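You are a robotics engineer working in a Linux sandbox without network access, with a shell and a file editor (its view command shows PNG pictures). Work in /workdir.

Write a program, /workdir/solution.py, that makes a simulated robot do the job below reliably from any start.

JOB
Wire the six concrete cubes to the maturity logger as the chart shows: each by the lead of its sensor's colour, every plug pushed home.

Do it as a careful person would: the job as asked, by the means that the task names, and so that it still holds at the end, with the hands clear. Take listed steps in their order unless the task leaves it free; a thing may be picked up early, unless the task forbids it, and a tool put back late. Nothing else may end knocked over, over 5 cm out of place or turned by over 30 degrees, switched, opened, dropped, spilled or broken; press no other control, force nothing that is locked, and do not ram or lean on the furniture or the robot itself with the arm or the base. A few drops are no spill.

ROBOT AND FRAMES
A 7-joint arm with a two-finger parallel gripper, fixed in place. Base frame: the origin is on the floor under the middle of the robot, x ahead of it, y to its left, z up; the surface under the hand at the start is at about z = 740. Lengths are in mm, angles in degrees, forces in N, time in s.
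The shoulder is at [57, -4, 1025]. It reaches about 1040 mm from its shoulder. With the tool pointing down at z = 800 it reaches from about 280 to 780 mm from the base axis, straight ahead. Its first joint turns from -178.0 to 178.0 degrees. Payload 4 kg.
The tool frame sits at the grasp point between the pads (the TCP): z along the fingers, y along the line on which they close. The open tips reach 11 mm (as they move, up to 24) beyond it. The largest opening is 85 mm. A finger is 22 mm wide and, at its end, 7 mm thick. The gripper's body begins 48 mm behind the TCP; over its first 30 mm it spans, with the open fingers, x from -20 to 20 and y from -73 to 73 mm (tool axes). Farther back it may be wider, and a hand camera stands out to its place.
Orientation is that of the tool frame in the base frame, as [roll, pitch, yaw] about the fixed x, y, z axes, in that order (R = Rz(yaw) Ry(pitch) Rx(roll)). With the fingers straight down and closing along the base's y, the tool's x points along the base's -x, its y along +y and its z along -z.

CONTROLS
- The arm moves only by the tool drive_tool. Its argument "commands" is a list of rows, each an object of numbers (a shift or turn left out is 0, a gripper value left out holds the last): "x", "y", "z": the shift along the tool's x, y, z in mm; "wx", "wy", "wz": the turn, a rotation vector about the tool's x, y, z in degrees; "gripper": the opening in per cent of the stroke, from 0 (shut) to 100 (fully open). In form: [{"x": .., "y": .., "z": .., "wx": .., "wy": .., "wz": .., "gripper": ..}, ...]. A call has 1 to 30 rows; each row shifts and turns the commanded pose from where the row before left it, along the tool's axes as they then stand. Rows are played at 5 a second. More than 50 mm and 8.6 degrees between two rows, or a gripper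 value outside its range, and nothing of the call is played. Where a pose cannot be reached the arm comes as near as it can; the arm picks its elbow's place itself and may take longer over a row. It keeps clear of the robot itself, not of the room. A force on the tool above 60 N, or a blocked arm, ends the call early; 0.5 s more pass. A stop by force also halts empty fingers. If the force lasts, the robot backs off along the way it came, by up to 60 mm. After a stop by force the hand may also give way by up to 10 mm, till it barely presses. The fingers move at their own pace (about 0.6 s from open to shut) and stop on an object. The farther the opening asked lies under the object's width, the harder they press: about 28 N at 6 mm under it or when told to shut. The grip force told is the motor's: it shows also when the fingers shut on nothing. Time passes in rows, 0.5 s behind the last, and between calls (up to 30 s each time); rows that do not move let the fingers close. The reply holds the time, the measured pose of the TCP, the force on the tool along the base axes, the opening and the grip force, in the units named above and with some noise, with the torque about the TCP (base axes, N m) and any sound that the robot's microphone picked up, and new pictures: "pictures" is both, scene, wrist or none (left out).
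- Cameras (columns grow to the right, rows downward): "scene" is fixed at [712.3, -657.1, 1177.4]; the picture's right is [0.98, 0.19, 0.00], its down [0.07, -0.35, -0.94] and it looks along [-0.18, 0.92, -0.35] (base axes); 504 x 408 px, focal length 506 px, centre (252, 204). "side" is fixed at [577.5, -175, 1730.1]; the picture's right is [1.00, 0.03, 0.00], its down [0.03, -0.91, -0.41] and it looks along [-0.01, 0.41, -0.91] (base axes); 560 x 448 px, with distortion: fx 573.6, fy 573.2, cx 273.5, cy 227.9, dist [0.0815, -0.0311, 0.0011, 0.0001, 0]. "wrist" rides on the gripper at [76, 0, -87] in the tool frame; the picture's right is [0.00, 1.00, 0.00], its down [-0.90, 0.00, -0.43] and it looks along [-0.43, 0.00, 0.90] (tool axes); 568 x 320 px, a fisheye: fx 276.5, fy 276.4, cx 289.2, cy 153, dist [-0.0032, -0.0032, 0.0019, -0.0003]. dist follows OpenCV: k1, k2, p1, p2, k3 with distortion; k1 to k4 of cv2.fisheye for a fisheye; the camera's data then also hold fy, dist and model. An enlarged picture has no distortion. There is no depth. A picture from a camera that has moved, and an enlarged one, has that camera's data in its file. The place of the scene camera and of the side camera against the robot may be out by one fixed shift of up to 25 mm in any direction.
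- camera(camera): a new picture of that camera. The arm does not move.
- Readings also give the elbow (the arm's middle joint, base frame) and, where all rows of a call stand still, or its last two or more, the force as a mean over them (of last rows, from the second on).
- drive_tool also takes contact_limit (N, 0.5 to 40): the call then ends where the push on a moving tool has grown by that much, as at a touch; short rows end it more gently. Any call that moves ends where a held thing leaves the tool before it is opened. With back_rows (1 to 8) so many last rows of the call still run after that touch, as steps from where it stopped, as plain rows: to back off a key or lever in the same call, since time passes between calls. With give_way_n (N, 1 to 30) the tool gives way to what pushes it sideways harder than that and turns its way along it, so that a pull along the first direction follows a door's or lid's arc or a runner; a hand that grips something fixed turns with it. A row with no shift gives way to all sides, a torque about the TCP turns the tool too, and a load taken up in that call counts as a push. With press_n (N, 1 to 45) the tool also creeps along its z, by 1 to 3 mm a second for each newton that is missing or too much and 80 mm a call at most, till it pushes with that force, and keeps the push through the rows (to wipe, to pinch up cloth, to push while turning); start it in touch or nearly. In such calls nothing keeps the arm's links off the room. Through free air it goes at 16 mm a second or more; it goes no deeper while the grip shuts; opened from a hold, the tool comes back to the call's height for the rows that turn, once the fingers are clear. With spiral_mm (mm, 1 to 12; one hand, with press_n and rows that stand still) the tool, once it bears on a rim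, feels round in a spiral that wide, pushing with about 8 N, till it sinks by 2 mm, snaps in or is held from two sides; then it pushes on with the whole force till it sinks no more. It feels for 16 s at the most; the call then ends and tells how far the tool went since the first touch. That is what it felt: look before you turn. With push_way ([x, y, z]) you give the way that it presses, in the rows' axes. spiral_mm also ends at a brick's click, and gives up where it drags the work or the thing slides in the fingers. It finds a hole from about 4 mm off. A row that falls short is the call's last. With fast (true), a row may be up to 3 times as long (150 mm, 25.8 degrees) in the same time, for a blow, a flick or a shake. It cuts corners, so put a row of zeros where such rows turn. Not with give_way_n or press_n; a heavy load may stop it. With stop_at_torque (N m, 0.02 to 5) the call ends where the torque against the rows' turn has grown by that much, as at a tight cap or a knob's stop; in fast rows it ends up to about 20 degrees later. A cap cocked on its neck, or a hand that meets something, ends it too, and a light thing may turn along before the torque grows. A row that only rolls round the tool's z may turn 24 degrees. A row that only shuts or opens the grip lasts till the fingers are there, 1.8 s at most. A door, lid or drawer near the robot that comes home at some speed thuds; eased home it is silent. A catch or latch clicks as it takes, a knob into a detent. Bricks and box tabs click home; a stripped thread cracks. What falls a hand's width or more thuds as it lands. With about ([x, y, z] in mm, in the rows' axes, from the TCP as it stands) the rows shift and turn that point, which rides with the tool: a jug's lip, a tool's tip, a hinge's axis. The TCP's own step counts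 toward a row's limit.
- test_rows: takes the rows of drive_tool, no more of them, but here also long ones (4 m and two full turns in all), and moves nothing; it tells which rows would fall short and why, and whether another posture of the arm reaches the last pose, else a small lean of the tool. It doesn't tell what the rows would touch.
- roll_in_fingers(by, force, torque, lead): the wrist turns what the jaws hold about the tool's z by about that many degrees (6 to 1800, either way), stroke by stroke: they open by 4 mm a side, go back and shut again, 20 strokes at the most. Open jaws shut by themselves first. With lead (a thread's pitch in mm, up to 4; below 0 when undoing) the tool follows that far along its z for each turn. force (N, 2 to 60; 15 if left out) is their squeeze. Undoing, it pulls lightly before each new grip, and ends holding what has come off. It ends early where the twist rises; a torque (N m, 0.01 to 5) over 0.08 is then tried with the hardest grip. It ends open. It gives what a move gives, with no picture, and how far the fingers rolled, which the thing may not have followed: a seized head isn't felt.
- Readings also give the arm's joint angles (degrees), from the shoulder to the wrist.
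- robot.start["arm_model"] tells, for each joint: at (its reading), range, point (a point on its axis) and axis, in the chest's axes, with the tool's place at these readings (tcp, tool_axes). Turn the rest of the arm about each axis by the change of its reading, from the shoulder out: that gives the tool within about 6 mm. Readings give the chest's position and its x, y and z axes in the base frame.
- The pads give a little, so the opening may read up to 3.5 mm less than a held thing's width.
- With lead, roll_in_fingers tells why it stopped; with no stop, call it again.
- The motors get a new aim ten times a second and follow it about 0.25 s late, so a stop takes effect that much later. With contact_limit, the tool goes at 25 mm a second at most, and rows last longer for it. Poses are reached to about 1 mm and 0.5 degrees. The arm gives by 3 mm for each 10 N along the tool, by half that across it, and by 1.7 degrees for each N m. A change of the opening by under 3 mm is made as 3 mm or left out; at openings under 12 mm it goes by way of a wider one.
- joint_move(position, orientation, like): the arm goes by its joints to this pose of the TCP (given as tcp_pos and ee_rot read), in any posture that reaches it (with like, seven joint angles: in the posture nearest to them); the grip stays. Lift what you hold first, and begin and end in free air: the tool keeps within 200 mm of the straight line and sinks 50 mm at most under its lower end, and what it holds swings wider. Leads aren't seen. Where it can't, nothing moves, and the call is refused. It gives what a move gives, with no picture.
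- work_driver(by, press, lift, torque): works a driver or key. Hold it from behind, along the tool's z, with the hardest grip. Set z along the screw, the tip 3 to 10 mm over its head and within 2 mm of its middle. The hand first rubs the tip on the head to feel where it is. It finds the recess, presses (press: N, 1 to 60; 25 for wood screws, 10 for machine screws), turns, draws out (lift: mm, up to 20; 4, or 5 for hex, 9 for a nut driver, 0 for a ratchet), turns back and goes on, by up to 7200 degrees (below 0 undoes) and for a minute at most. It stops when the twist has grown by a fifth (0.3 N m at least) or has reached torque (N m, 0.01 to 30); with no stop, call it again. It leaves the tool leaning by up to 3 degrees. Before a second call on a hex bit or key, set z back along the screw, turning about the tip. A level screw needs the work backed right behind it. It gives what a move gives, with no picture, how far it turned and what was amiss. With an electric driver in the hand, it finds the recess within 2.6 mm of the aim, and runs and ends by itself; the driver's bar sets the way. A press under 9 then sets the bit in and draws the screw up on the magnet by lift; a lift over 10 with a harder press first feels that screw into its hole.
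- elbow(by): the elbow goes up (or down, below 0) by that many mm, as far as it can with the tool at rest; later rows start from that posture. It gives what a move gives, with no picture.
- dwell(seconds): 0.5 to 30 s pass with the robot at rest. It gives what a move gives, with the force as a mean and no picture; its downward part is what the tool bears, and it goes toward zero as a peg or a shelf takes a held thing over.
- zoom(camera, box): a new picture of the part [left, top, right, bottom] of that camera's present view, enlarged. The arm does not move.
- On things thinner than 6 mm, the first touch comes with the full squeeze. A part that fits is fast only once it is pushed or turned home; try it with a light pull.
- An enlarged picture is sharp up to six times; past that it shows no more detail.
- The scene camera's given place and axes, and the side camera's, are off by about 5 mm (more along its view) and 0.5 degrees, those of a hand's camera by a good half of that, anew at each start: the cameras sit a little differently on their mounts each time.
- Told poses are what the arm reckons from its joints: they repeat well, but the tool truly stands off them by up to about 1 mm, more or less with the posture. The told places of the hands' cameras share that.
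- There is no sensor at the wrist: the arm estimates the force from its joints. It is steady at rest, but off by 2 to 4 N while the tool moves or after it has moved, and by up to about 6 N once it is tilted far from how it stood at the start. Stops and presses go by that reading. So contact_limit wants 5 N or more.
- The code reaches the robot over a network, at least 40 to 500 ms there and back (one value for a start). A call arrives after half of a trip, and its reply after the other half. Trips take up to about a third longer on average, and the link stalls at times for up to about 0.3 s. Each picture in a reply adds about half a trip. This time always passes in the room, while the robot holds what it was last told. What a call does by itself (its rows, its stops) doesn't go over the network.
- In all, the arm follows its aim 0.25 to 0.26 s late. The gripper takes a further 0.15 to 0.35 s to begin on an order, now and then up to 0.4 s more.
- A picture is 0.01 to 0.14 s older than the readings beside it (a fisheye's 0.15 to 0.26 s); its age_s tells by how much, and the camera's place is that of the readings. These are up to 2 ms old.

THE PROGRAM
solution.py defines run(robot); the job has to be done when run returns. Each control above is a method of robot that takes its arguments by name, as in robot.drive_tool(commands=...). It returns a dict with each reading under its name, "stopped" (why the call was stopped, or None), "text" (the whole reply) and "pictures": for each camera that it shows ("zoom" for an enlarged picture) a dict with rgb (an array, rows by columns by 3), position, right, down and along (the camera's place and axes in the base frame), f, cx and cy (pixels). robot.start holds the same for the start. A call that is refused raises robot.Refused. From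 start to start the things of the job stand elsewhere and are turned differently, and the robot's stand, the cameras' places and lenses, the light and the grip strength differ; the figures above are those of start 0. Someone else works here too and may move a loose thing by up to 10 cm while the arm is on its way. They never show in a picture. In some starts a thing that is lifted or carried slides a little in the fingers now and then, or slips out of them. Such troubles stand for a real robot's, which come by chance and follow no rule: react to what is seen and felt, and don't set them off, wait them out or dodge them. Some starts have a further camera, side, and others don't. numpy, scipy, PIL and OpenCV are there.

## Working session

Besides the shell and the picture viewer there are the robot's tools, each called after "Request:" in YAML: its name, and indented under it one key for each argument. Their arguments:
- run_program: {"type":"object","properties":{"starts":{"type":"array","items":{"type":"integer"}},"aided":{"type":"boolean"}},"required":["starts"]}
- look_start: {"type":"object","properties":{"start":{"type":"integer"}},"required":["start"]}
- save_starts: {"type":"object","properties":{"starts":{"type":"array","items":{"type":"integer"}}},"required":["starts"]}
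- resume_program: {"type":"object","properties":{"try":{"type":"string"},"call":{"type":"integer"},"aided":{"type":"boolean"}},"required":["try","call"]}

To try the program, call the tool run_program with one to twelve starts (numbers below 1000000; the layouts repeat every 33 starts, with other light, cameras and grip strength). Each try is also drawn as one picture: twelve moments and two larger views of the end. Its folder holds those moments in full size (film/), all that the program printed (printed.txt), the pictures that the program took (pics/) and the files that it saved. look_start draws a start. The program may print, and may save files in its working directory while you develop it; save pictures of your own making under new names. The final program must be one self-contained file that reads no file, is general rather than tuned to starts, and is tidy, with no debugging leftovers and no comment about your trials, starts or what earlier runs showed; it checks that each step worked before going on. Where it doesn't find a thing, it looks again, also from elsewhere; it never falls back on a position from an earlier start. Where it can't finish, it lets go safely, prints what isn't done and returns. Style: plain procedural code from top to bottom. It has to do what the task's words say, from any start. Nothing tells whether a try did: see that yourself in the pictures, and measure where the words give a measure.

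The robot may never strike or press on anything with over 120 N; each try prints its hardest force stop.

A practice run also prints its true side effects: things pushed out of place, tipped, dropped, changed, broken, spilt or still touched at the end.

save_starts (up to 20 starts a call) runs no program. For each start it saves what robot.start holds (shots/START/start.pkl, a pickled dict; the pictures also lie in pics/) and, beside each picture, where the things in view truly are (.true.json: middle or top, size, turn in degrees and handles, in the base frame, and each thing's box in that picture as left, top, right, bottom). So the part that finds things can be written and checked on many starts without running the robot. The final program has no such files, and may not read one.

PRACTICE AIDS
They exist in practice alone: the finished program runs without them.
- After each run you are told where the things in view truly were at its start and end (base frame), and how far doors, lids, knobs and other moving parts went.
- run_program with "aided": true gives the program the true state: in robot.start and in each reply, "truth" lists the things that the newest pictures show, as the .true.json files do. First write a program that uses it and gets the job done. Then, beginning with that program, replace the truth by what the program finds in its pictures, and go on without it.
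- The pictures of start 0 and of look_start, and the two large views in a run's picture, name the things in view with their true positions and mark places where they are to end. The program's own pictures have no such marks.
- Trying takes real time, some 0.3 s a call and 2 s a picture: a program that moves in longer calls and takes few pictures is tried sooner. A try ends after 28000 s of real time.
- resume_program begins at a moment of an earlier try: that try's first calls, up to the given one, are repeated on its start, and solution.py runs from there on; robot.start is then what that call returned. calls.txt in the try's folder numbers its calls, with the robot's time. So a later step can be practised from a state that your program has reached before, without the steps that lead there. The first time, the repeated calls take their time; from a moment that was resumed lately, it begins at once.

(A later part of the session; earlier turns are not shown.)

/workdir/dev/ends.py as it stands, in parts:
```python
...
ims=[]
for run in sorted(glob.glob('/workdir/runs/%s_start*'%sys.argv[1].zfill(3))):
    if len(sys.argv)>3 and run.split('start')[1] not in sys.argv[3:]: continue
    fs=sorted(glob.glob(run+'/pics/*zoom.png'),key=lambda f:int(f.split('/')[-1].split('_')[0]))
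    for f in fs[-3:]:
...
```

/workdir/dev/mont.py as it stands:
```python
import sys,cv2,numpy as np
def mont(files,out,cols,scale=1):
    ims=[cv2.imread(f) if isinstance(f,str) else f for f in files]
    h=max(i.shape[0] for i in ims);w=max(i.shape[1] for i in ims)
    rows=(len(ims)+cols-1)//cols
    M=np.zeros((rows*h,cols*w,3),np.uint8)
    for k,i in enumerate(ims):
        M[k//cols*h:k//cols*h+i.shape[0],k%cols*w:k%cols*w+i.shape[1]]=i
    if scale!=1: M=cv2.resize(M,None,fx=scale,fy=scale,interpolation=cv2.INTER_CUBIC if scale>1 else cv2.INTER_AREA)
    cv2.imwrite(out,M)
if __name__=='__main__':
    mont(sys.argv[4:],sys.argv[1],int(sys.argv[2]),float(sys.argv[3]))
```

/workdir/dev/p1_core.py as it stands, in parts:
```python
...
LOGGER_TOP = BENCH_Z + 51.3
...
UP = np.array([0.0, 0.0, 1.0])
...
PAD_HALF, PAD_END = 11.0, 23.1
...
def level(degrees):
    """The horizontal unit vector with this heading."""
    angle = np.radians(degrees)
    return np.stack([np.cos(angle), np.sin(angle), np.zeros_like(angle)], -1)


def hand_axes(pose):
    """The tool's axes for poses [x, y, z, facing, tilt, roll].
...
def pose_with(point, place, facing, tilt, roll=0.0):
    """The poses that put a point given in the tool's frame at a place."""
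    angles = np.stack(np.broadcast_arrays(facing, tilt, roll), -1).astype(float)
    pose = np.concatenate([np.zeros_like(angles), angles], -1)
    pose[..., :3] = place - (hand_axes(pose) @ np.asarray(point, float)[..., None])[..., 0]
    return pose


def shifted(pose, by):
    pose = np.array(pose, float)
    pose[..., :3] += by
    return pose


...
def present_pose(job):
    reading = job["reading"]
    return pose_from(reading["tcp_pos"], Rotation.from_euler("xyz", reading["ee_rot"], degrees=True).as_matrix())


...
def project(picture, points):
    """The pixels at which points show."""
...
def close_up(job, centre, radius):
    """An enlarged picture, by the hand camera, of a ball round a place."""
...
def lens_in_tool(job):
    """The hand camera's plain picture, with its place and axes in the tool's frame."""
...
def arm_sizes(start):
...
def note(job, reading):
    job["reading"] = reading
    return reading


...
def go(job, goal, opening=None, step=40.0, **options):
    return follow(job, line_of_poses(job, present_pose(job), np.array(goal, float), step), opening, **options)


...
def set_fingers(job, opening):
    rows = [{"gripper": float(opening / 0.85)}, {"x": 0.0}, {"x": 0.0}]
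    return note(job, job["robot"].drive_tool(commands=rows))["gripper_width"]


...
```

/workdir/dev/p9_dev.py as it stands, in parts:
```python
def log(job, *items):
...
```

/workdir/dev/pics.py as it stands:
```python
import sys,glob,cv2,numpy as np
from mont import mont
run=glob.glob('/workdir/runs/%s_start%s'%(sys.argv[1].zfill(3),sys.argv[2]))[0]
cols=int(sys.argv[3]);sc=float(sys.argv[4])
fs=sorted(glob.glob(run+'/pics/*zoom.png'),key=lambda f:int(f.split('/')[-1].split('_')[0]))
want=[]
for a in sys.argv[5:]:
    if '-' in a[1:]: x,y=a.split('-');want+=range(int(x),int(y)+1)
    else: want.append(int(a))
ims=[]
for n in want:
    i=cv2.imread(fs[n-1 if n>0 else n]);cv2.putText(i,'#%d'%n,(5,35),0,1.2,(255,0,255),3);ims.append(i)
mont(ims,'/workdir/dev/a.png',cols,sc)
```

View /workdir/dev/b.png

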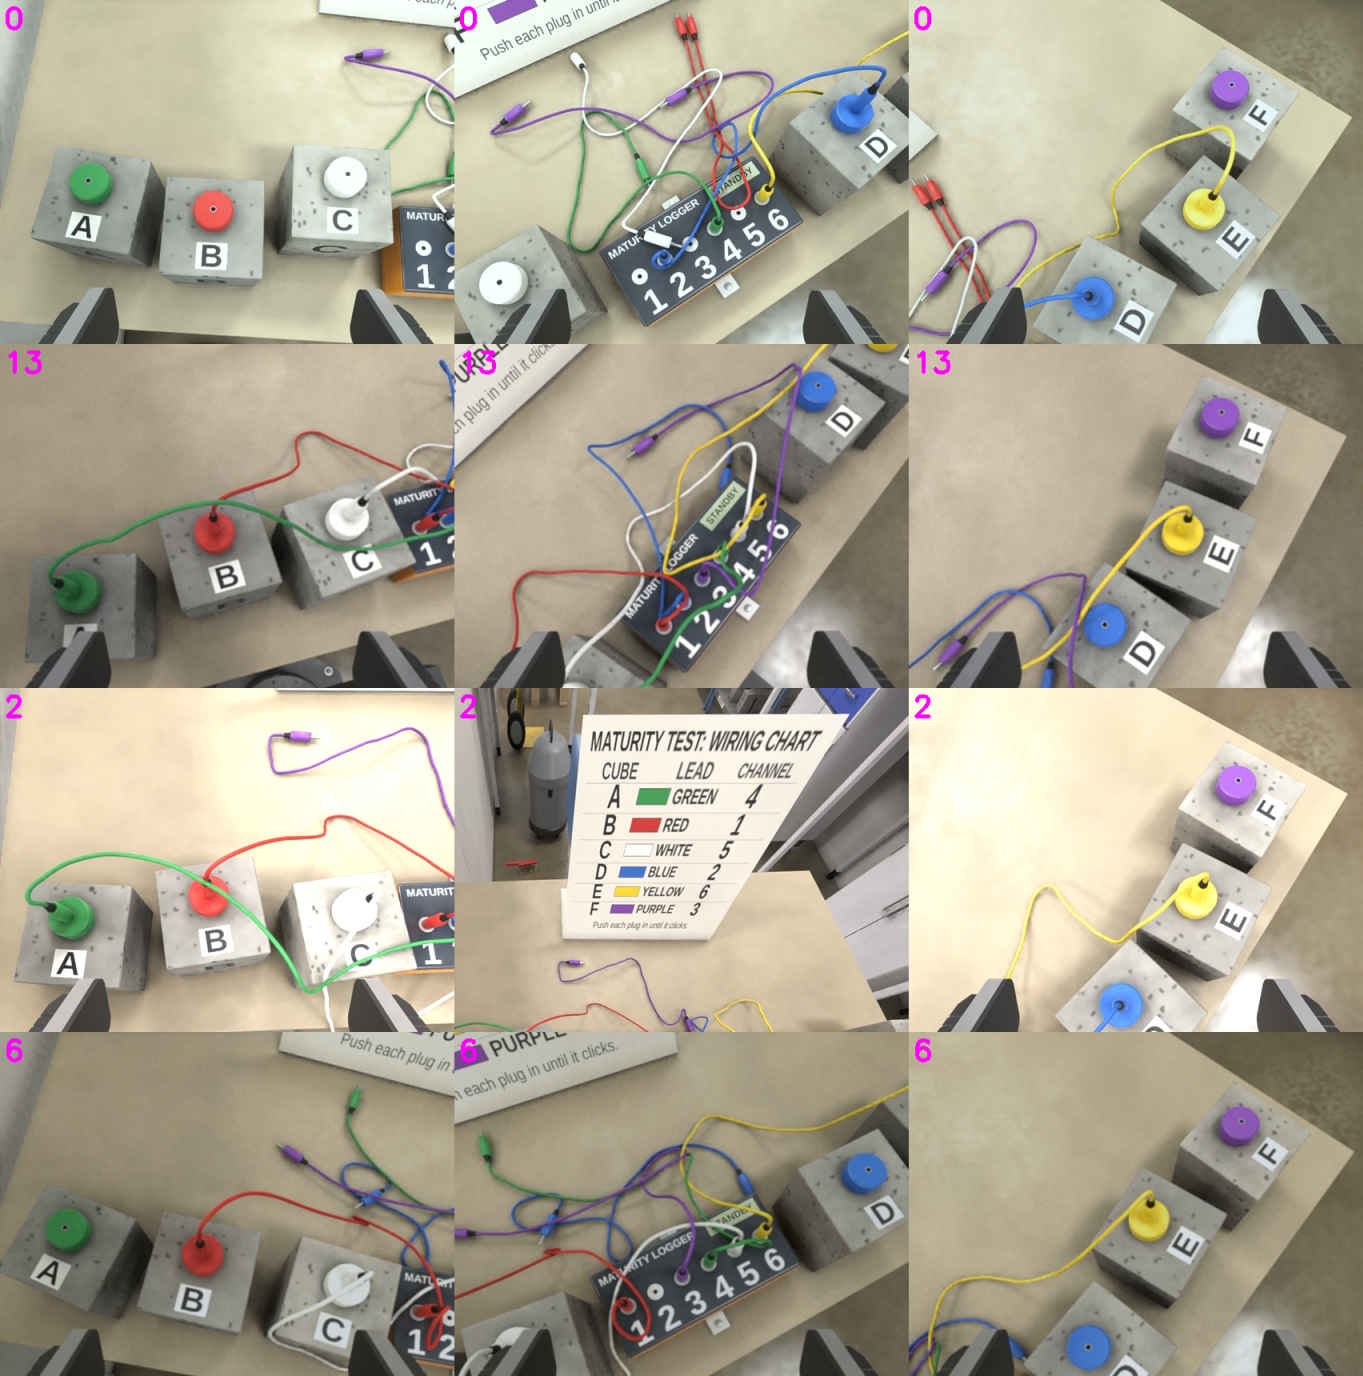

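```bash
cd /workdir; cat > dev/lg.sh <<'E'
#!/bin/bash
# lg.sh RUN START [from to]
sed -n "${3:-1},${4:-999}p" /workdir/runs/$(printf %03d $1)_start$2/log.txt | sed 's/\.0\([],)]\)/\1/g; s/((\([0-9.]*\)),/(\1,/g; s/, /,/g; s/stopped in row [0-9]*: //; s/; the commanded pose is now the measured one//' | cut -c1-220
E
chmod +x dev/lg.sh; for s in 6 13; do dev/lg.sh 8 $s | grep -vE "hole 0.[89]|laid|near \[\((1|0.9)|touch depth|facing" | sed 's/ rest .*//; s/spare.*//; s/\(press [a-zA-Z]*\).*/\1/' | awk '{printf "%s | ", $0} /logger|sensor/{print ""}' | cut -c1-330 | awk '!seen[substr($0,20,60)]++' | head -34; echo; done
```

```text
59 #7 logger 0.98 [488.6,106.2,791.3] 314.55 [-0.2,-1.1,6,-0.2,-0,0.3] [6,6,6,6,6,6] [-224.9,-380,1024.9] | 
76 #9 cubes {'yellow': [314,32],'red': [-315,5],'white': [-179,-0],'blue': [185,-0],'purple': [449,21],'green': [-445,7]} | 86 #10 chart {'green': 4,'red': 1,'white': 5,'blue': 2,'yellow': 6,'purple': 3} [-72.8,333.8,0] | 97 #11 white logger [(0.96,[-89,126],-23,(0,[0,50,0])),(0.94,[-76,158],-24,(0,[0,50,0]))] | 
119 #12  take True touch 0.13 width 12.40 | 145 #16  press snap | 160 #18 white sensor [(0.95,[-73,164],-1,(0,[0,50,0]))] | 
183 #19  take True touch 0.33 width 12.00 | 197 #21  hole 0.16 [5.7,-3.9] width 12.00 pose err [-0.3,-0.4,-0.6,-360,-0,0] | 208 #23  press snap | 223 #25 blue logger [(0.95,[138,115],151,(50,[-180,10,0])),(0.87,[121,84],148,(57,[170,40,0]))] | 
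246 #26  take False touch 0.54 width 12.40 | 246 #26  spot [40,250,746] turn -15.00 cost 16.08 | 270 #27 blue logger [(0.99,[41,252],137,(0,[0,50,0])),(0.85,[120,83],143,(57,[-180,50,0]))] | 
293 #28  take True touch 0.53 width 11.60 | 326 #32  press None | 329 #33  spot [-20,250,746] turn 0.00 cost 4.92 | 364 #34 blue logger [(0.99,[-2,240],-167,(50,[0,10,0])),(0.86,[119,56],-169,None)] | 
388 #35  take False touch 0.64 width 12.40 | 388 #35  spot [-80,150,746] turn -15.00 cost 12.53 | 412 #36 blue logger [(0.93,[-78,152],-161,(56,[10,30,0])),(0.91,[118,61],-159,(140,[30,20,21]))] | 
437 #37  take False touch 0.69 width 11.60 | 437 #37  spot [-140,130,746] turn -15.00 cost 8.26 | 462 #38 blue logger [(0.95,[117,64],-151,(90,[-150,-20,0])),(0.85,[-133,134],-147,(20,[-8,50,0]))] | 
476 #39  near [(0.87,[-0.3,-1.4],-1)] | 486 #39  take True touch 0.43 width 11.60 | 519 #43  press None | 523 #44  spot [-200,110,746] turn 0.00 cost 6.98 | 559 #45 blue logger [(0.96,[117,66],-145,(75,[30,20,0])),(0.87,[-145,145],-123,(55,[10,10,0]))] | 
575 #46  near [(0.86,[1.1,-1.2],0)] | 585 #46  take False touch 0.59 width 11.60 | 585 #46  spot [-200,130,746] turn -45.00 cost 13.74 | 610 #47 blue logger [(0.96,[116,66],-144,(74,[30,20,0])),(0.9,[-171,138],-142,(57,[0,10,0]))] | 
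688 #52 blue logger [(0.97,[116,66],-145,(75,[30,20,0])),(0.88,[-171,138],-142,(57,[10,20,0]))] | 
768 #57 red logger [(0.97,[2,202],174,(8,[-8,50,0])),(0.93,[-1,170],174,(57,[0,20,0]))] | 
791 #58  take True touch 0.43 width 11.60 | 813 #60  hole 0.78 [0.3,-0.6] width 11.60 pose err [0.3,0,0.2,-360.1,-0.1,-0.2] | 824 #62  press snap | 839 #64 red sensor [(0.95,[-5,170],134,(7,[0,50,0]))] | 
862 #65  take True touch 0.43 width 11.60 | 889 #69  press snap | 905 #71 yellow logger [(0.77,[-76,245],11,(0,[0,50,0])),(0.75,[-74,208],13,(0,[0,50,0]))] | 
928 #72  take True touch 0.23 width 11.60 | 956 #76  press snap | 971 #78 yellow sensor [(0.76,[-66,204],15,(0,[0,50,0]))] | 
994 #79  take True touch 0.43 width 11.20 | 1023 #83  press None | 1027 #84  spot [-60,250,746] turn 0.00 cost 3.61 | 1056 #85 yellow sensor [(0.83,[-79,265],60,(4,[0,50,0]))] | 
1080 #86  take True touch 0.23 width 11.60 | 1106 #90  press None | 1110 #91  spot [-120,270,746] turn -15.00 cost 6.13 | 1140 #92 yellow sensor [(0.83,[-127,272],83,(20,[16,50,0]))] | 
1164 #93  take True touch 0.33 width 11.60 | 1170 #94  spot [-60,210,746] turn 15.00 cost 10.53 | 1195 #95 yellow sensor [(0.85,[-58,212],114,(0,[0,50,0]))] | 
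1218 #96  take True touch 0.33 width 11.60 | 1250 #100  press snap | 1266 #102 green logger [(0.99,[64,253],93,(0,[0,50,0])),(0.94,[-151,218],-8,(0,[0,50,0]))] | 
1288 #103  take True touch 0.43 width 11.60 | 1314 #107  press snap | 1329 #109 green sensor [(0.99,[-165,232],77,(50,[0,10,0]))] | 
1347 #110  take False touch 0.64 width 11.60 | 1347 #110  spot [-120,270,746] turn -30.00 cost 10.82 | 1367 #111 green sensor [(0.98,[-118,273],60,(0,[0,50,0]))] | 
1391 #112  take True touch 0.23 width 11.60 | 1396 #113  spot [-80,250,746] turn -15.00 cost 6.57 | 1421 #114 green sensor [(0.99,[-82,253],50,(0,[0,50,0]))] | 
1445 #115  take True touch 0.03 width 11.60 | 1451 #116  spot [-100,290,746] turn 0.00 cost 3.27 | 1475 #117 green sensor [(0.96,[-98,290],54,(0,[0,50,0]))] | 
1498 #118  take True touch 0.13 width 11.60 | 1504 #119  spot [-160,290,746] turn 0.00 cost 4.84 | 1527 #120 green sensor [(0.97,[-159,293],78,(8,[-8,50,0]))] | 
1552 #121  take True touch 0.23 width 11.60 | 1557 #122  spot [-120,270,746] turn -15.00 cost 6.67 | 1581 #123 green sensor [(0.98,[-120,271],54,(0,[0,50,0]))] | 
1604 #124  take True touch 0.43 width 12.00 | 1610 #125  spot [-160,290,746] turn 0.00 cost 3.48 | 1634 #126 green sensor [(0.97,[-160,293],74,(8,[-8,50,0]))] | 
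1657 #127  take True touch 0.23 width 11.60 | 1662 #128  spot [-120,270,746] turn -30.00 cost 9.80 | 1686 #129 green sensor [(0.98,[-121,272],46,(0,[0,50,0]))] | 
1709 #130  take True touch 0.23 width 12.40 | 1714 #131  spot [-160,290,746] turn 0.00 cost 3.36 | 1738 #132 purple logger [(0.99,[94,221],143,(7,[0,50,0])),(0.66,[76,155],169,(71,[-170,20,0]))] | 
1761 #133  take True touch 0.23 width 12.40 | 1787 #137  press snap | 1801 #139 purple sensor [(0.99,[86,110],-152,(50,[0,10,0]))] | 
1827 #140  take False touch 0.54 width 11.60 | 1827 #140  spot [-200,130,746] turn 0.00 cost 22.95 | 1854 #141 purple sensor [(0.95,[-206,138],-161,(0,[0,50,0]))] | 
1877 #142  take True touch 0.63 width 11.60 | 1882 #143  spot [-240,170,746] turn 0.00 cost 3.93 | 1906 #144 purple sensor [(0.98,[-240,171],-171,(0,[0,50,0]))] | 
1929 #145  take True touch 0.33 width 11.60 | 1934 #146  spot [-240,130,746] turn 0.00 cost 3.10 | 1958 #147 purple sensor [(0.85,[-243,127],-176,(0,[0,50,0]))] | 
1981 #148  take True touch 0.43 width 11.60 | 1986 #149  spot [-240,170,746] turn 0.00 cost 3.64 | 2009 #150 purple sensor [(0.96,[-241,171],169,(0,[0,50,0]))] | 
2031 #151  take True touch 0.43 width 11.60 | 2036 #152  spot [-220,210,746] turn 0.00 cost 3.71 | 2059 #153 purple sensor [(0.98,[-221,212],162,(0,[0,50,0]))] | 

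55 #7 logger 0.98 [321,-220.6,788.9] 271.41 [-1.2,-1,7.2,-0.8,0.3,-1.3] [6,6,6,6,6,6] [-226.9,-255.6,1024.9] | 
72 #9 cubes {'yellow': [317,2],'white': [-188,22],'red': [-314,41],'blue': [195,23],'purple': [446,30],'green': [-449,18]} | 80 #10 chart {'green': 4,'red': 1,'white': 5,'blue': 2,'yellow': 6,'purple': 3} [10.5,352.6,0] | 89 #11 white logger [(0.94,[19,132],30,(50,[0,10,0])),(0.93,[0,163],31,(50,[0,10,0]))] | 
106 #12  take False touch 1.34 width 12.00 | 106 #12  spot [20,290,746] turn -15.00 cost 15.67 | 124 #13 white logger [(0.95,[16,290],29,(0,[0,50,0])),(0.93,[1,163],29,(50,[0,10,0]))] | 
146 #14  take True touch 0.53 width 11.50 | 169 #18  press snap | 181 #20 white sensor [(0.95,[-13,145],-147,(0,[0,50,0]))] | 
202 #21  take True touch 0.23 width 12.50 | 225 #25  press snap | 239 #27 blue logger [(0.94,[128,137],178,(50,[-180,10,0])),(0.91,[127,102],175,(56,[-180,20,-7]))] | 
257 #28  take False touch 1.34 width 12.50 | 257 #28  spot [20,150,746] turn 0.00 cost 8.59 | 276 #29 blue logger [(0.99,[22,154],-179,(0,[0,50,0])),(0.88,[125,98],161,(54,[170,30,0]))] | 
298 #30  take True touch 0.13 width 11.50 | 325 #34  press snap | 337 #36 blue sensor [(0.86,[113,63],-154,(131,[160,0,-21]))] | 
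353 #38 blue sensor [(0.86,[113,63],-154,(131,[-20,0,21]))] | 
383 #40  take False touch -0.84 width 3.10 | 401 #41 blue sensor [(0.58,[123,65],-179,(148,[-180,10,-21]))] | 
418 #43 blue sensor [(0.62,[120,62],-159,(163,[140,10,-21]))] | 
437 #45 blue sensor [(0.58,[123,65],-179,(152,[-180,10,-21]))] | 
454 #47 blue sensor [(0.63,[120,62],-160,(167,[140,20,-21]))] | 
464 #48  near [(0.87,[-6.5,3.4],-3)] | 473 #49 blue sensor [(0.61,[120,62],-159,(165,[140,10,-21]))] | 
491 #51 blue sensor [(0.57,[124,65],-179,(151,[-180,10,-21]))] | 
508 #53 red logger [(0.96,[85,254],169,(8,[-8,50,0])),(0.96,[103,282],167,(11,[-8,50,0]))] | 
528 #54  take True touch 0.33 width 11.50 | 543 #56  hole 0.79 [4.6,0.5] width 11.30 pose err [0.1,-0.5,0.1,-360.1,-0,0] | 556 #58  press snap | 568 #60 red sensor [(0.99,[99,303],137,(7,[0,50,0]))] | 
587 #61  take True touch 0.53 width 11.50 | 608 #65  press snap | 622 #67 yellow logger [(0.75,[-143,261],2,(69,[170,10,0])),(0.74,[-151,230],-13,(63,[0,10,0]))] | 
643 #68  take False touch 2.84 width 11.50 | 643 #68  spot [-200,170,746] turn 0.00 cost 6.40 | 664 #69 yellow logger [(0.75,[-144,262],7,(65,[-180,10,0])),(0.72,[-199,168],-1,(4,[0,50,0]))] | 
685 #70  take True touch 0.43 width 11.30 | 707 #74  press None | 710 #75  spot [-200,210,746] turn 0.00 cost 3.21 | 737 #76 yellow logger [(0.85,[-65,231],55,(61,[170,20,0])),(0.78,[-202,220],-50,(8,[0,50,0]))] | 
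759 #77  take True touch 0.33 width 12.00 | 781 #81  press snap | 794 #83 yellow sensor [(0.83,[-79,220],47,(58,[170,10,0]))] | 
816 #84  take False touch 0.83 width 11.50 | 816 #84  spot [-80,270,746] turn -15.00 cost 6.86 | 838 #85 yellow sensor [(0.86,[-80,272],34,(56,[170,20,0]))] | 
878 #87  take True touch 0.63 width 11.50 | 899 #91  press snap | 913 #93 purple logger [(0.98,[92,204],175,(0,[0,50,0])),(0.92,[93,173],178,(0,[0,50,0]))] | 
933 #94  take True touch 0.33 width 12.50 | 952 #96  hole 0.75 [3.4,-0.9] width 12.50 pose err [-0.5,1.1,-0.7,-360.2,0.2,0.1] | 974 #98  press None | 978 #99  spot [20,210,746] turn 0.00 cost 5.63 | 1009 #100 purple logger [(0.99,[40,178],-129,(50,[-180,10,0])),(0.56,[93,167],153,(8,[8,50,0]))] | 
1044 #102  take False touch 1.44 width 11.50 | 1044 #102  spot [-20,150,746] turn -30.00 cost 11.29 | 1064 #103 purple logger [(0.99,[-15,149],-154,(0,[0,50,0])),(0.58,[94,167],166,(0,[0,50,0]))] | 
1086 #104  take True touch 0.23 width 11.50 | 1104 #106  hole 0.74 [2.8,-0.8] width 11.50 pose err [0.2,-0.3,-0.2,-359.9,-0.3,0] | 1112 #108  press None | 1115 #109  spot [-60,170,746] turn 0.00 cost 3.67 | 1149 #110 purple logger [(0.99,[-56,173],-170,(0,[0,50,0]))] | 
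1170 #111  take True touch 0.23 width 12.50 | 1189 #113  hole 0.74 [3,-0.9] width 12.50 pose err [-0.6,0.9,-0.9,-360.2,-0.2,-0.1] | 1197 #115  press snap | 1209 #117 purple sensor [(0.59,[91,167],179,(0,[0,50,0]))] | 
1221 #118  near [] | 1232 #119 purple sensor [(0.59,[91,167],178,(0,[0,50,0]))] | 
1244 #120  near [] | 1255 #121 purple sensor [(0.58,[91,167],179,(0,[0,50,0]))] | 
1267 #122  near [] | 1278 #123 purple sensor [(0.6,[91,167],178,(0,[0,50,0]))] | 
1290 #124  near [] | 1300 #125 purple sensor [(0.59,[91,167],179,(0,[0,50,0]))] | 
1313 #126  near [] | 1323 #127 purple sensor [(0.59,[91,167],179,(0,[0,50,0]))] | 
1336 #128  near [] | 1346 #129 purple sensor [(0.6,[91,167],178,(0,[0,50,0]))] | 
1359 #130  near [] | 1369 #131 purple sensor [(0.58,[91,167],178,(0,[0,50,0]))] | 
1382 #132  near [] | 1392 #133 green logger [(0.98,[53,117],143,(50,[0,10,0]))] | 
```

```bash
cd /workdir; python3 dev/pics.py 8 0 5 0.55 11 13 20 22 24 31 33 40 47 49 50 51 53 60 67
```

```text
(no output)
```

View /workdir/dev/a.png

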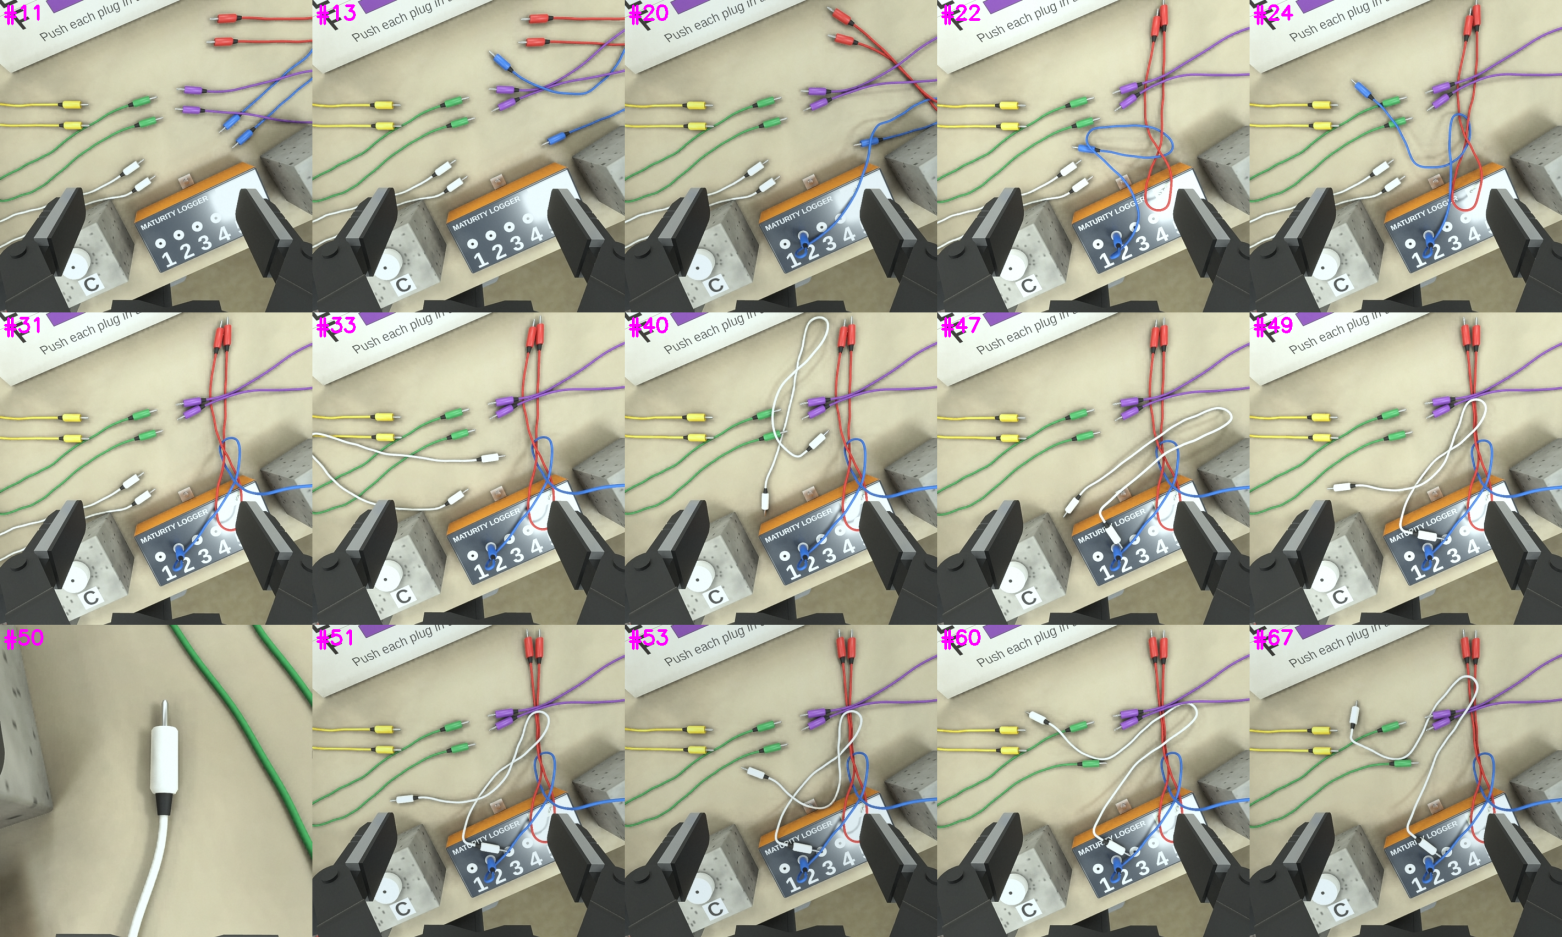

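```bash
cd /workdir; cat > dev/hov.py <<'E'
import sys,glob,cv2,re,numpy as np
from mont import mont
# hov.py RUN regex offset cols scale [starts]
ims=[]
for run in sorted(glob.glob('/workdir/runs/%s_start*'%sys.argv[1].zfill(3))):
    s=run.split('start')[1]
    if len(sys.argv)>6 and s not in sys.argv[6:]: continue
    fs=sorted(glob.glob(run+'/pics/*zoom.png'),key=lambda f:int(f.split('/')[-1].split('_')[0]))
    for l in open(run+'/log.txt'):
        if re.search(sys.argv[2],l):
            n=int(l.split()[1][1:])+int(sys.argv[3])
            if n>len(fs): continue
            i=cv2.imread(fs[n-1]);cv2.putText(i,'%s#%d'%(s,n),(5,550),0,1.7,(255,0,255),4);ims.append(i)
mont(ims[:60],'/workdir/dev/a.png',int(sys.argv[4]),float(sys.argv[5]));print(len(ims))
E
python3 dev/hov.py 8 ' press' 1 8 0.35 0 6 13
```

```text
38
```

View /workdir/dev/a.png

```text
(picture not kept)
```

```bash
cd /workdir; awk '$2>230 && $2<246' runs/008_start2/calls.txt | tr '\n' ';'; echo; awk '$2>1095 && $2<1108' runs/008_start6/calls.txt | tr '\n' ';'; echo;  awk '$2>170 && $2<184' runs/008_start0/calls.txt | tr '\n' ';'
cat > dev/x1.py <<'E'


def run(robot):
    job = {"robot": robot, "reading": robot.start}
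    p0 = present_pose(job); ways = np.array([level(p0[3]), level(p0[3] + 90), UP])
    f0 = np.array(robot.dwell(seconds=1)['wrist_force'])
    print('f0', f0, robot.start['gripper_force'])
    down = -UP @ hand_axes(p0)
    cmd = 0
    for step in [6] + [2] * 3 + [1.5] * 14:
        cmd += step
        r = note(job, robot.drive_tool(commands=[dict(zip('xyz', map(float, down * step)))] + [{'x': 0.0}] * 3))
        d = present_pose(job) - p0
        print('%.1f' % (cmd - 6), (ways @ d[:3] + [0, 0, 6]).round(1), '%.1f' % d[4], (ways @ (r['wrist_force'] - f0)).round(1), r.get('heard') or '', r['stopped'] or '')
        if r.get('heard') or r['stopped']: break
E
cat dev/p1_core.py dev/x1.py > solution.py
```

```text
117 234.2 s joint_move;118 235.3 s drive_tool;119 236.4 s dwell;120 236.4 s zoom;121 237.7 s drive_tool;122 238.7 s dwell;123 238.8 s zoom;124 240.9 s drive_tool;125 241.9 s dwell;126 242.0 s zoom;127 244.2 s drive_tool;128 245.2 s dwell;129 245.3 s zoom;
459 1096.3 s dwell;460 1096.6 s zoom;461 1098.2 s drive_tool;462 1099.5 s dwell;463 1099.8 s zoom;464 1102.3 s drive_tool;465 1103.5 s dwell;466 1103.8 s zoom;467 1106.4 s drive_tool;468 1107.7 s dwell;
71 171.7 s joint_move;72 172.9 s drive_tool;73 174.0 s dwell;74 174.1 s zoom;75 175.4 s drive_tool;76 176.6 s dwell;77 176.7 s zoom;78 179.3 s drive_tool;79 180.4 s dwell;80 180.6 s zoom;81 182.9 s drive_tool;
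```

Request:
resume_program:
  try: "008_start2"
  call: 122

```text
start 2: the program ran to its end; ended at 265 s after 19 calls; force stops 0; side effects: ml blue lead b is still touched; ml blue lead is still touched; picture: runs/009_start2/film.png
truly, at the start (base frame, mm): green probe lead middle [565.0, 45.0, 742.0]; green probe plug middle [545.0, -137.0, 746.0], turned -176.0 degrees; green probe plug middle [574.0, -122.0, 746.0], turned -180.0 degrees; red probe lead middle [583.0, -412.0, 742.0]; red probe plug middle [645.0, -245.0, 746.0], turned -27.0 degrees; red probe plug middle [675.0, -262.0, 746.0], turned 145.0 degrees; white probe lead middle [501.0, -50.0, 742.0]; white probe plug middle [512.0, -226.0, 746.0], turned -171.0 degrees; white probe plug middle [547.0, -221.0, 746.0], turned 9.0 degrees; blue probe lead middle [452.0, -476.0, 742.0]; blue probe plug middle [454.0, -299.0, 746.0], turned 173.0 degrees; blue probe plug middle [489.0, -303.0, 746.0], turned 173.0 degrees; yellow probe lead middle [587.0, 27.0, 744.0]; yellow probe plug middle [622.0, -147.0, 746.0], turned -171.0 degrees; yellow probe plug middle [651.0, -136.0, 746.0], turned -160.0 degrees; purple probe lead middle [526.0, -526.0, 743.0]
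truly, at the end (base frame, mm): green probe lead middle [565.0, 45.0, 742.0]; green probe plug middle [545.0, -137.0, 746.0], turned -176.0 degrees; green probe plug middle [574.0, -122.0, 746.0], turned -180.0 degrees; red probe lead middle [583.0, -412.0, 742.0]; red probe plug middle [645.0, -245.0, 746.0], turned -27.0 degrees; red probe plug middle [675.0, -262.0, 746.0], turned 145.0 degrees; white probe lead middle [350.0, -75.0, 892.0]; white probe plug middle [370.0, -269.0, 804.0], turned 175.0 degrees; white probe plug middle [375.0, -37.0, 868.0], turned -92.0 degrees; blue probe lead middle [383.0, -311.0, 810.0]; blue probe plug middle [442.0, -290.0, 746.0], turned -29.0 degrees; blue probe plug middle [370.0, -171.0, 807.0], turned 40.0 degrees; yellow probe lead middle [587.0, 27.0, 744.0]; yellow probe plug middle [622.0, -147.0, 746.0], turned -171.0 degrees; yellow probe plug middle [651.0, -136.0, 746.0], turned -160.0 degrees; purple probe lead middle [526.0, -526.0, 743.0]
f0 [-1.4  1.1 -2.7] 30.2
0.0 [-1.  -0.  -0.4] -0.1 [-0.4  0.5 -0.3]  
2.0 [-0.9  0.1 -2.4] -0.2 [-0.9  0.6  1.5]  
4.0 [-1.1 -0.3 -3.9] -0.2 [-1.5 -1.   1.9]  
6.0 [-0.9 -0.2 -4.8] -0.3 [-1.9 -2.1  4.4]  
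7.5 [-0.7 -0.1 -5.4] -0.5 [-2.1 -1.2  6.9]  
9.0 [-0.6 -0.5 -7.8] -0.4 [-1.4 -1.2  5. ]  
10.5 [-0.6 -0.3 -8.8] -0.5 [-2.2 -1.5  6.3]  
12.0 [-0.6 -0.3 -9. ] -0.6 [-2.1 -1.4  8. ]  
13.5 [-0.4 -0.2 -9.4] -0.7 [-1.5 -1.5 11.3]  
15.0 [ -0.4   0.1 -10. ] -0.9 [-1.1 -1.6 15.1]  
16.5 [ -0.5   0.1 -10.3] -0.8 [ 0.5 -1.7 16.8]  
18.0 [ -0.2   0.5 -11.2] -0.9 [ 0.4 -1.3 19.9]  
19.5 [ -0.2   0.9 -11.7] -1.1 [-1.2 -0.6 20.7]  
21.0 [ -0.9   0.5 -12.7] -1.1 [-0.4 -0.8 21.9]  
22.5 [ -0.9   0.5 -14.5] -1.2 [-0.6 -1.6 22.4]  
24.0 [ -0.7   0.5 -15.9] -1.2 [-1.  -0.2 22.2]  
25.5 [ -0.4   0.4 -18.3] -1.0 [-1.2  0.4 20.2]  
27.0 [ -0.5   0.5 -18.4] -1.0 [-0.1 -1.  24.4]
```

```bash
cd /workdir; cat > dev/x1.py <<'E'

def keep(job, picture): pass

def run(robot):
    job = {"robot": robot, "reading": robot.start, "arm": arm_sizes(robot.start), "camera error": np.zeros(6)}
    job["reading"] = robot.drive_tool(commands=[{'x': 0.0}], pictures='wrist'); job['lens'] = lens_in_tool(job)
    p0 = present_pose(job); ways = np.array([level(p0[3]), level(p0[3] + 90), UP])
    hole = np.array([370.4, -170.0, LOGGER_TOP])
    f0 = np.array(robot.dwell(seconds=1)['wrist_force'])
    def shots():
        close_up(job, hole + 30 * UP, 40)
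        c = robot.camera(camera='scene')['pictures']['scene']; x, y = project(c, hole + 25 * UP)
        robot.zoom(camera='scene', box=[float(x - 40), float(y - 40), float(x + 40), float(y + 40)])
    go(job, shifted(p0, -30 * UP), step=2.5, contact_limit=14)
    p1 = present_pose(job); print('depth', p0[2] - 6 - p1[2], job['reading']['wrist_force'])
    print(set_fingers(job, 19)); shots()
    top = hole + UP * (44 - (p0[2] - 6 - p1[2]))
    g = pose_with([PAD_HALF, 0, PAD_END], top + 3 * UP, p0[3], p0[4])
    g[:3] += ways[1] * ((p1[:3] - g[:3]) @ ways[1])
    go(job, g, step=10); print('boot', set_fingers(job, 0), job['reading']['gripper_force']); shots()
    down = -UP @ hand_axes(p0); cmd = 0
    for step in [2] * 16:
        cmd += step
        r = note(job, robot.drive_tool(commands=[dict(zip('xyz', map(float, down * step)))] + [{'x': 0.0}] * 3))
        d = present_pose(job) - g
        print('%.1f' % cmd, (ways @ d[:3]).round(1), '%.1f' % d[4], (ways @ (r['wrist_force'] - f0)).round(1), r['gripper_width'], r.get('heard') or '', r['stopped'] or '')
        if r['stopped'] or r['wrist_force'][2] > 45: break
    shots()
    set_fingers(job, 20); go(job, shifted(present_pose(job), -50 * hand_axes(p0)[:, 2]), step=15); shots()
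E
cat dev/p1_core.py dev/x1.py > solution.py
```

```text
(no output)
```

Request:
resume_program:
  try: "008_start2"
  call: 122

```text
start 2: the program ran to its end; ended at 276 s after 38 calls; force stops 0; side effects: none; picture: runs/010_start2/film.png
truly, at the start (base frame, mm): green probe lead middle [565.0, 45.0, 742.0]; green probe plug middle [545.0, -137.0, 746.0], turned -176.0 degrees; green probe plug middle [574.0, -122.0, 746.0], turned -180.0 degrees; red probe lead middle [583.0, -412.0, 742.0]; red probe plug middle [645.0, -245.0, 746.0], turned -27.0 degrees; red probe plug middle [675.0, -262.0, 746.0], turned 145.0 degrees; white probe lead middle [501.0, -50.0, 742.0]; white probe plug middle [512.0, -226.0, 746.0], turned -171.0 degrees; white probe plug middle [547.0, -221.0, 746.0], turned 9.0 degrees; blue probe lead middle [452.0, -476.0, 742.0]; blue probe plug middle [454.0, -299.0, 746.0], turned 173.0 degrees; blue probe plug middle [489.0, -303.0, 746.0], turned 173.0 degrees; yellow probe lead middle [587.0, 27.0, 744.0]; yellow probe plug middle [622.0, -147.0, 746.0], turned -171.0 degrees; yellow probe plug middle [651.0, -136.0, 746.0], turned -160.0 degrees; purple probe lead middle [526.0, -526.0, 743.0]
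truly, at the end (base frame, mm): green probe lead middle [565.0, 45.0, 742.0]; green probe plug middle [545.0, -137.0, 746.0], turned -176.0 degrees; green probe plug middle [574.0, -122.0, 746.0], turned -180.0 degrees; red probe lead middle [583.0, -412.0, 742.0]; red probe plug middle [645.0, -245.0, 746.0], turned -27.0 degrees; red probe plug middle [675.0, -262.0, 746.0], turned 145.0 degrees; white probe lead middle [350.0, -75.0, 892.0]; white probe plug middle [370.0, -269.0, 804.0], turned 175.0 degrees; white probe plug middle [375.0, -37.0, 868.0], turned -92.0 degrees; blue probe lead middle [383.0, -311.0, 809.0]; blue probe plug middle [442.0, -290.0, 746.0], turned -28.0 degrees; blue probe plug middle [370.0, -170.0, 804.0], turned 36.0 degrees; yellow probe lead middle [587.0, 27.0, 744.0]; yellow probe plug middle [622.0, -147.0, 746.0], turned -171.0 degrees; yellow probe plug middle [651.0, -136.0, 746.0], turned -160.0 degrees; purple probe lead middle [526.0, -526.0, 743.0]
depth 9.699999999999932 [1.0, 0.8, -1.0]
18.7
boot 6.6 29.3
2.0 [ 0.9  1.  -0.2] 0.0 [ 0.9 -0.1  3.7] 6.6  
4.0 [ 0.9  1.1 -0.3] -0.1 [ 1.1 -0.5  8.9] 6.6  
6.0 [ 0.7  1.4 -0.5] -0.2 [ 1.1 -0.3 13.1] 6.6  
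8.0 [ 0.8  1.6 -1. ] -0.4 [ 1.   1.  15.9] 6.6  
10.0 [ 0.8  1.6 -1.6] -0.4 [ 1.3  0.5 20.3] 6.6  
12.0 [ 1.1  1.6 -5.7] -0.2 [ 1.8  0.3 16.3] 6.6 snap 
14.0 [ 1.1  1.6 -5.7] -0.3 [ 2.2  0.  20.4] 6.6  
16.0 [ 1.1  1.5 -5.7] -0.4 [ 2.6 -0.3 25.8] 6.6  
18.0 [ 1.3  1.3 -6.2] -0.6 [ 3.  -0.5 30.1] 6.6  
20.0 [ 1.4  1.  -7.1] -0.6 [ 2.7 -0.5 33.3] 7.0  
22.0 [ 1.6  1.1 -7.4] -0.7 [ 4.1 -2.  39. ] 7.0  
24.0 [ 1.7  1.  -7.5] -0.8 [ 4.2 -2.2 42.1] 7.0  
26.0 [ 2.2  1.1 -7.8] -0.9 [ 4.7 -2.6 47.4] 7.4  
28.0 [ 2.7  1.  -8.3] -1.0 [ 5.1 -3.  51.6] 7.4
```

```bash
cd /workdir; python3 - <<'E'
import sys;sys.path.insert(0,'dev')
import glob,cv2,re
from mont import mont
ims=[]
for run in sorted(glob.glob('runs/008_start*')):
    s=run.split('start')[1]
    fs=sorted(glob.glob(run+'/pics/*zoom.png'),key=lambda f:int(f.split('/')[-1].split('_')[0]))
    L=open(run+'/log.txt').read().split('\n')
    for k,l in enumerate(L):
        if 'touch depth' in l and float(l.split()[4])<3:
            n=int(l.split()[1][1:]);print(s,L[k-1][:45],l[:30])
            for m in (n-2,n+1):
                i=cv2.imread(fs[m-1])[30:480,130:440].copy();cv2.putText(i,'%s#%d'%(s,m),(5,440),0,1.2,(255,0,255),3);ims.append(i)
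mont(ims,'dev/a.png',10,0.52)
E
```

```text
0 772 #63  hole 0.82 [2.8, -0.3] width 12.10 po 777 #64  touch depth 2.87 [-1.
0 2146 #170  hole 0.34 [-6.0, 2.3] width 12.10  2150 #171  touch depth -4.93 [
13 543 #56  hole 0.79 [4.6, 0.5] width 11.30 pos 548 #57  touch depth 2.13 [1.7
13 952 #96  hole 0.75 [3.4, -0.9] width 12.50 po 956 #97  touch depth 2.68 [0.9
13 1544 #145  hole 0.80 [2.4, 0.2] width 12.50 p 1548 #146  touch depth -3.43 [
13 1726 #157  hole 0.81 [2.0, 0.1] width 12.00 p 1730 #158  touch depth 2.18 [1
13 1869 #168  hole 0.95 [1.1, -1.9] width 12.50  1873 #169  touch depth 1.71 [2
2 1052 #111  hole 0.79 [0.5, 0.1] width 11.70 p 1056 #112  touch depth 0.85 [-
2 1216 #125  hole 0.79 [0.4, -0.0] width 11.70  1220 #126  touch depth 1.20 [0
2 1510 #153  hole 0.19 [4.5, -0.3] width 11.70  1514 #154  touch depth -0.01 [
2 1726 #171  hole 0.95 [1.3, 0.5] width 11.70 p 1731 #172  touch depth 0.07 [-
6 312 #30  hole 0.85 [0.3, -0.7] width 11.60 po 318 #31  touch depth 1.64 [-0.
6 507 #41  hole 0.86 [0.3, -0.7] width 11.60 po 513 #42  touch depth 0.75 [-1.
6 877 #67  hole 0.99 [-0.2, 0.2] width 11.60 po 883 #68  touch depth 0.49 [-1.
6 942 #74  hole 0.86 [-0.8, -0.3] width 11.60 p 948 #75  touch depth 2.12 [1.1
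6 1010 #81  hole 0.98 [-0.3, -0.6] width 11.60  1016 #82  touch depth 1.89 [0.
6 1237 #98  hole 0.98 [0.7, -3.5] width 11.60 p 1243 #99  touch depth 1.08 [1.
```

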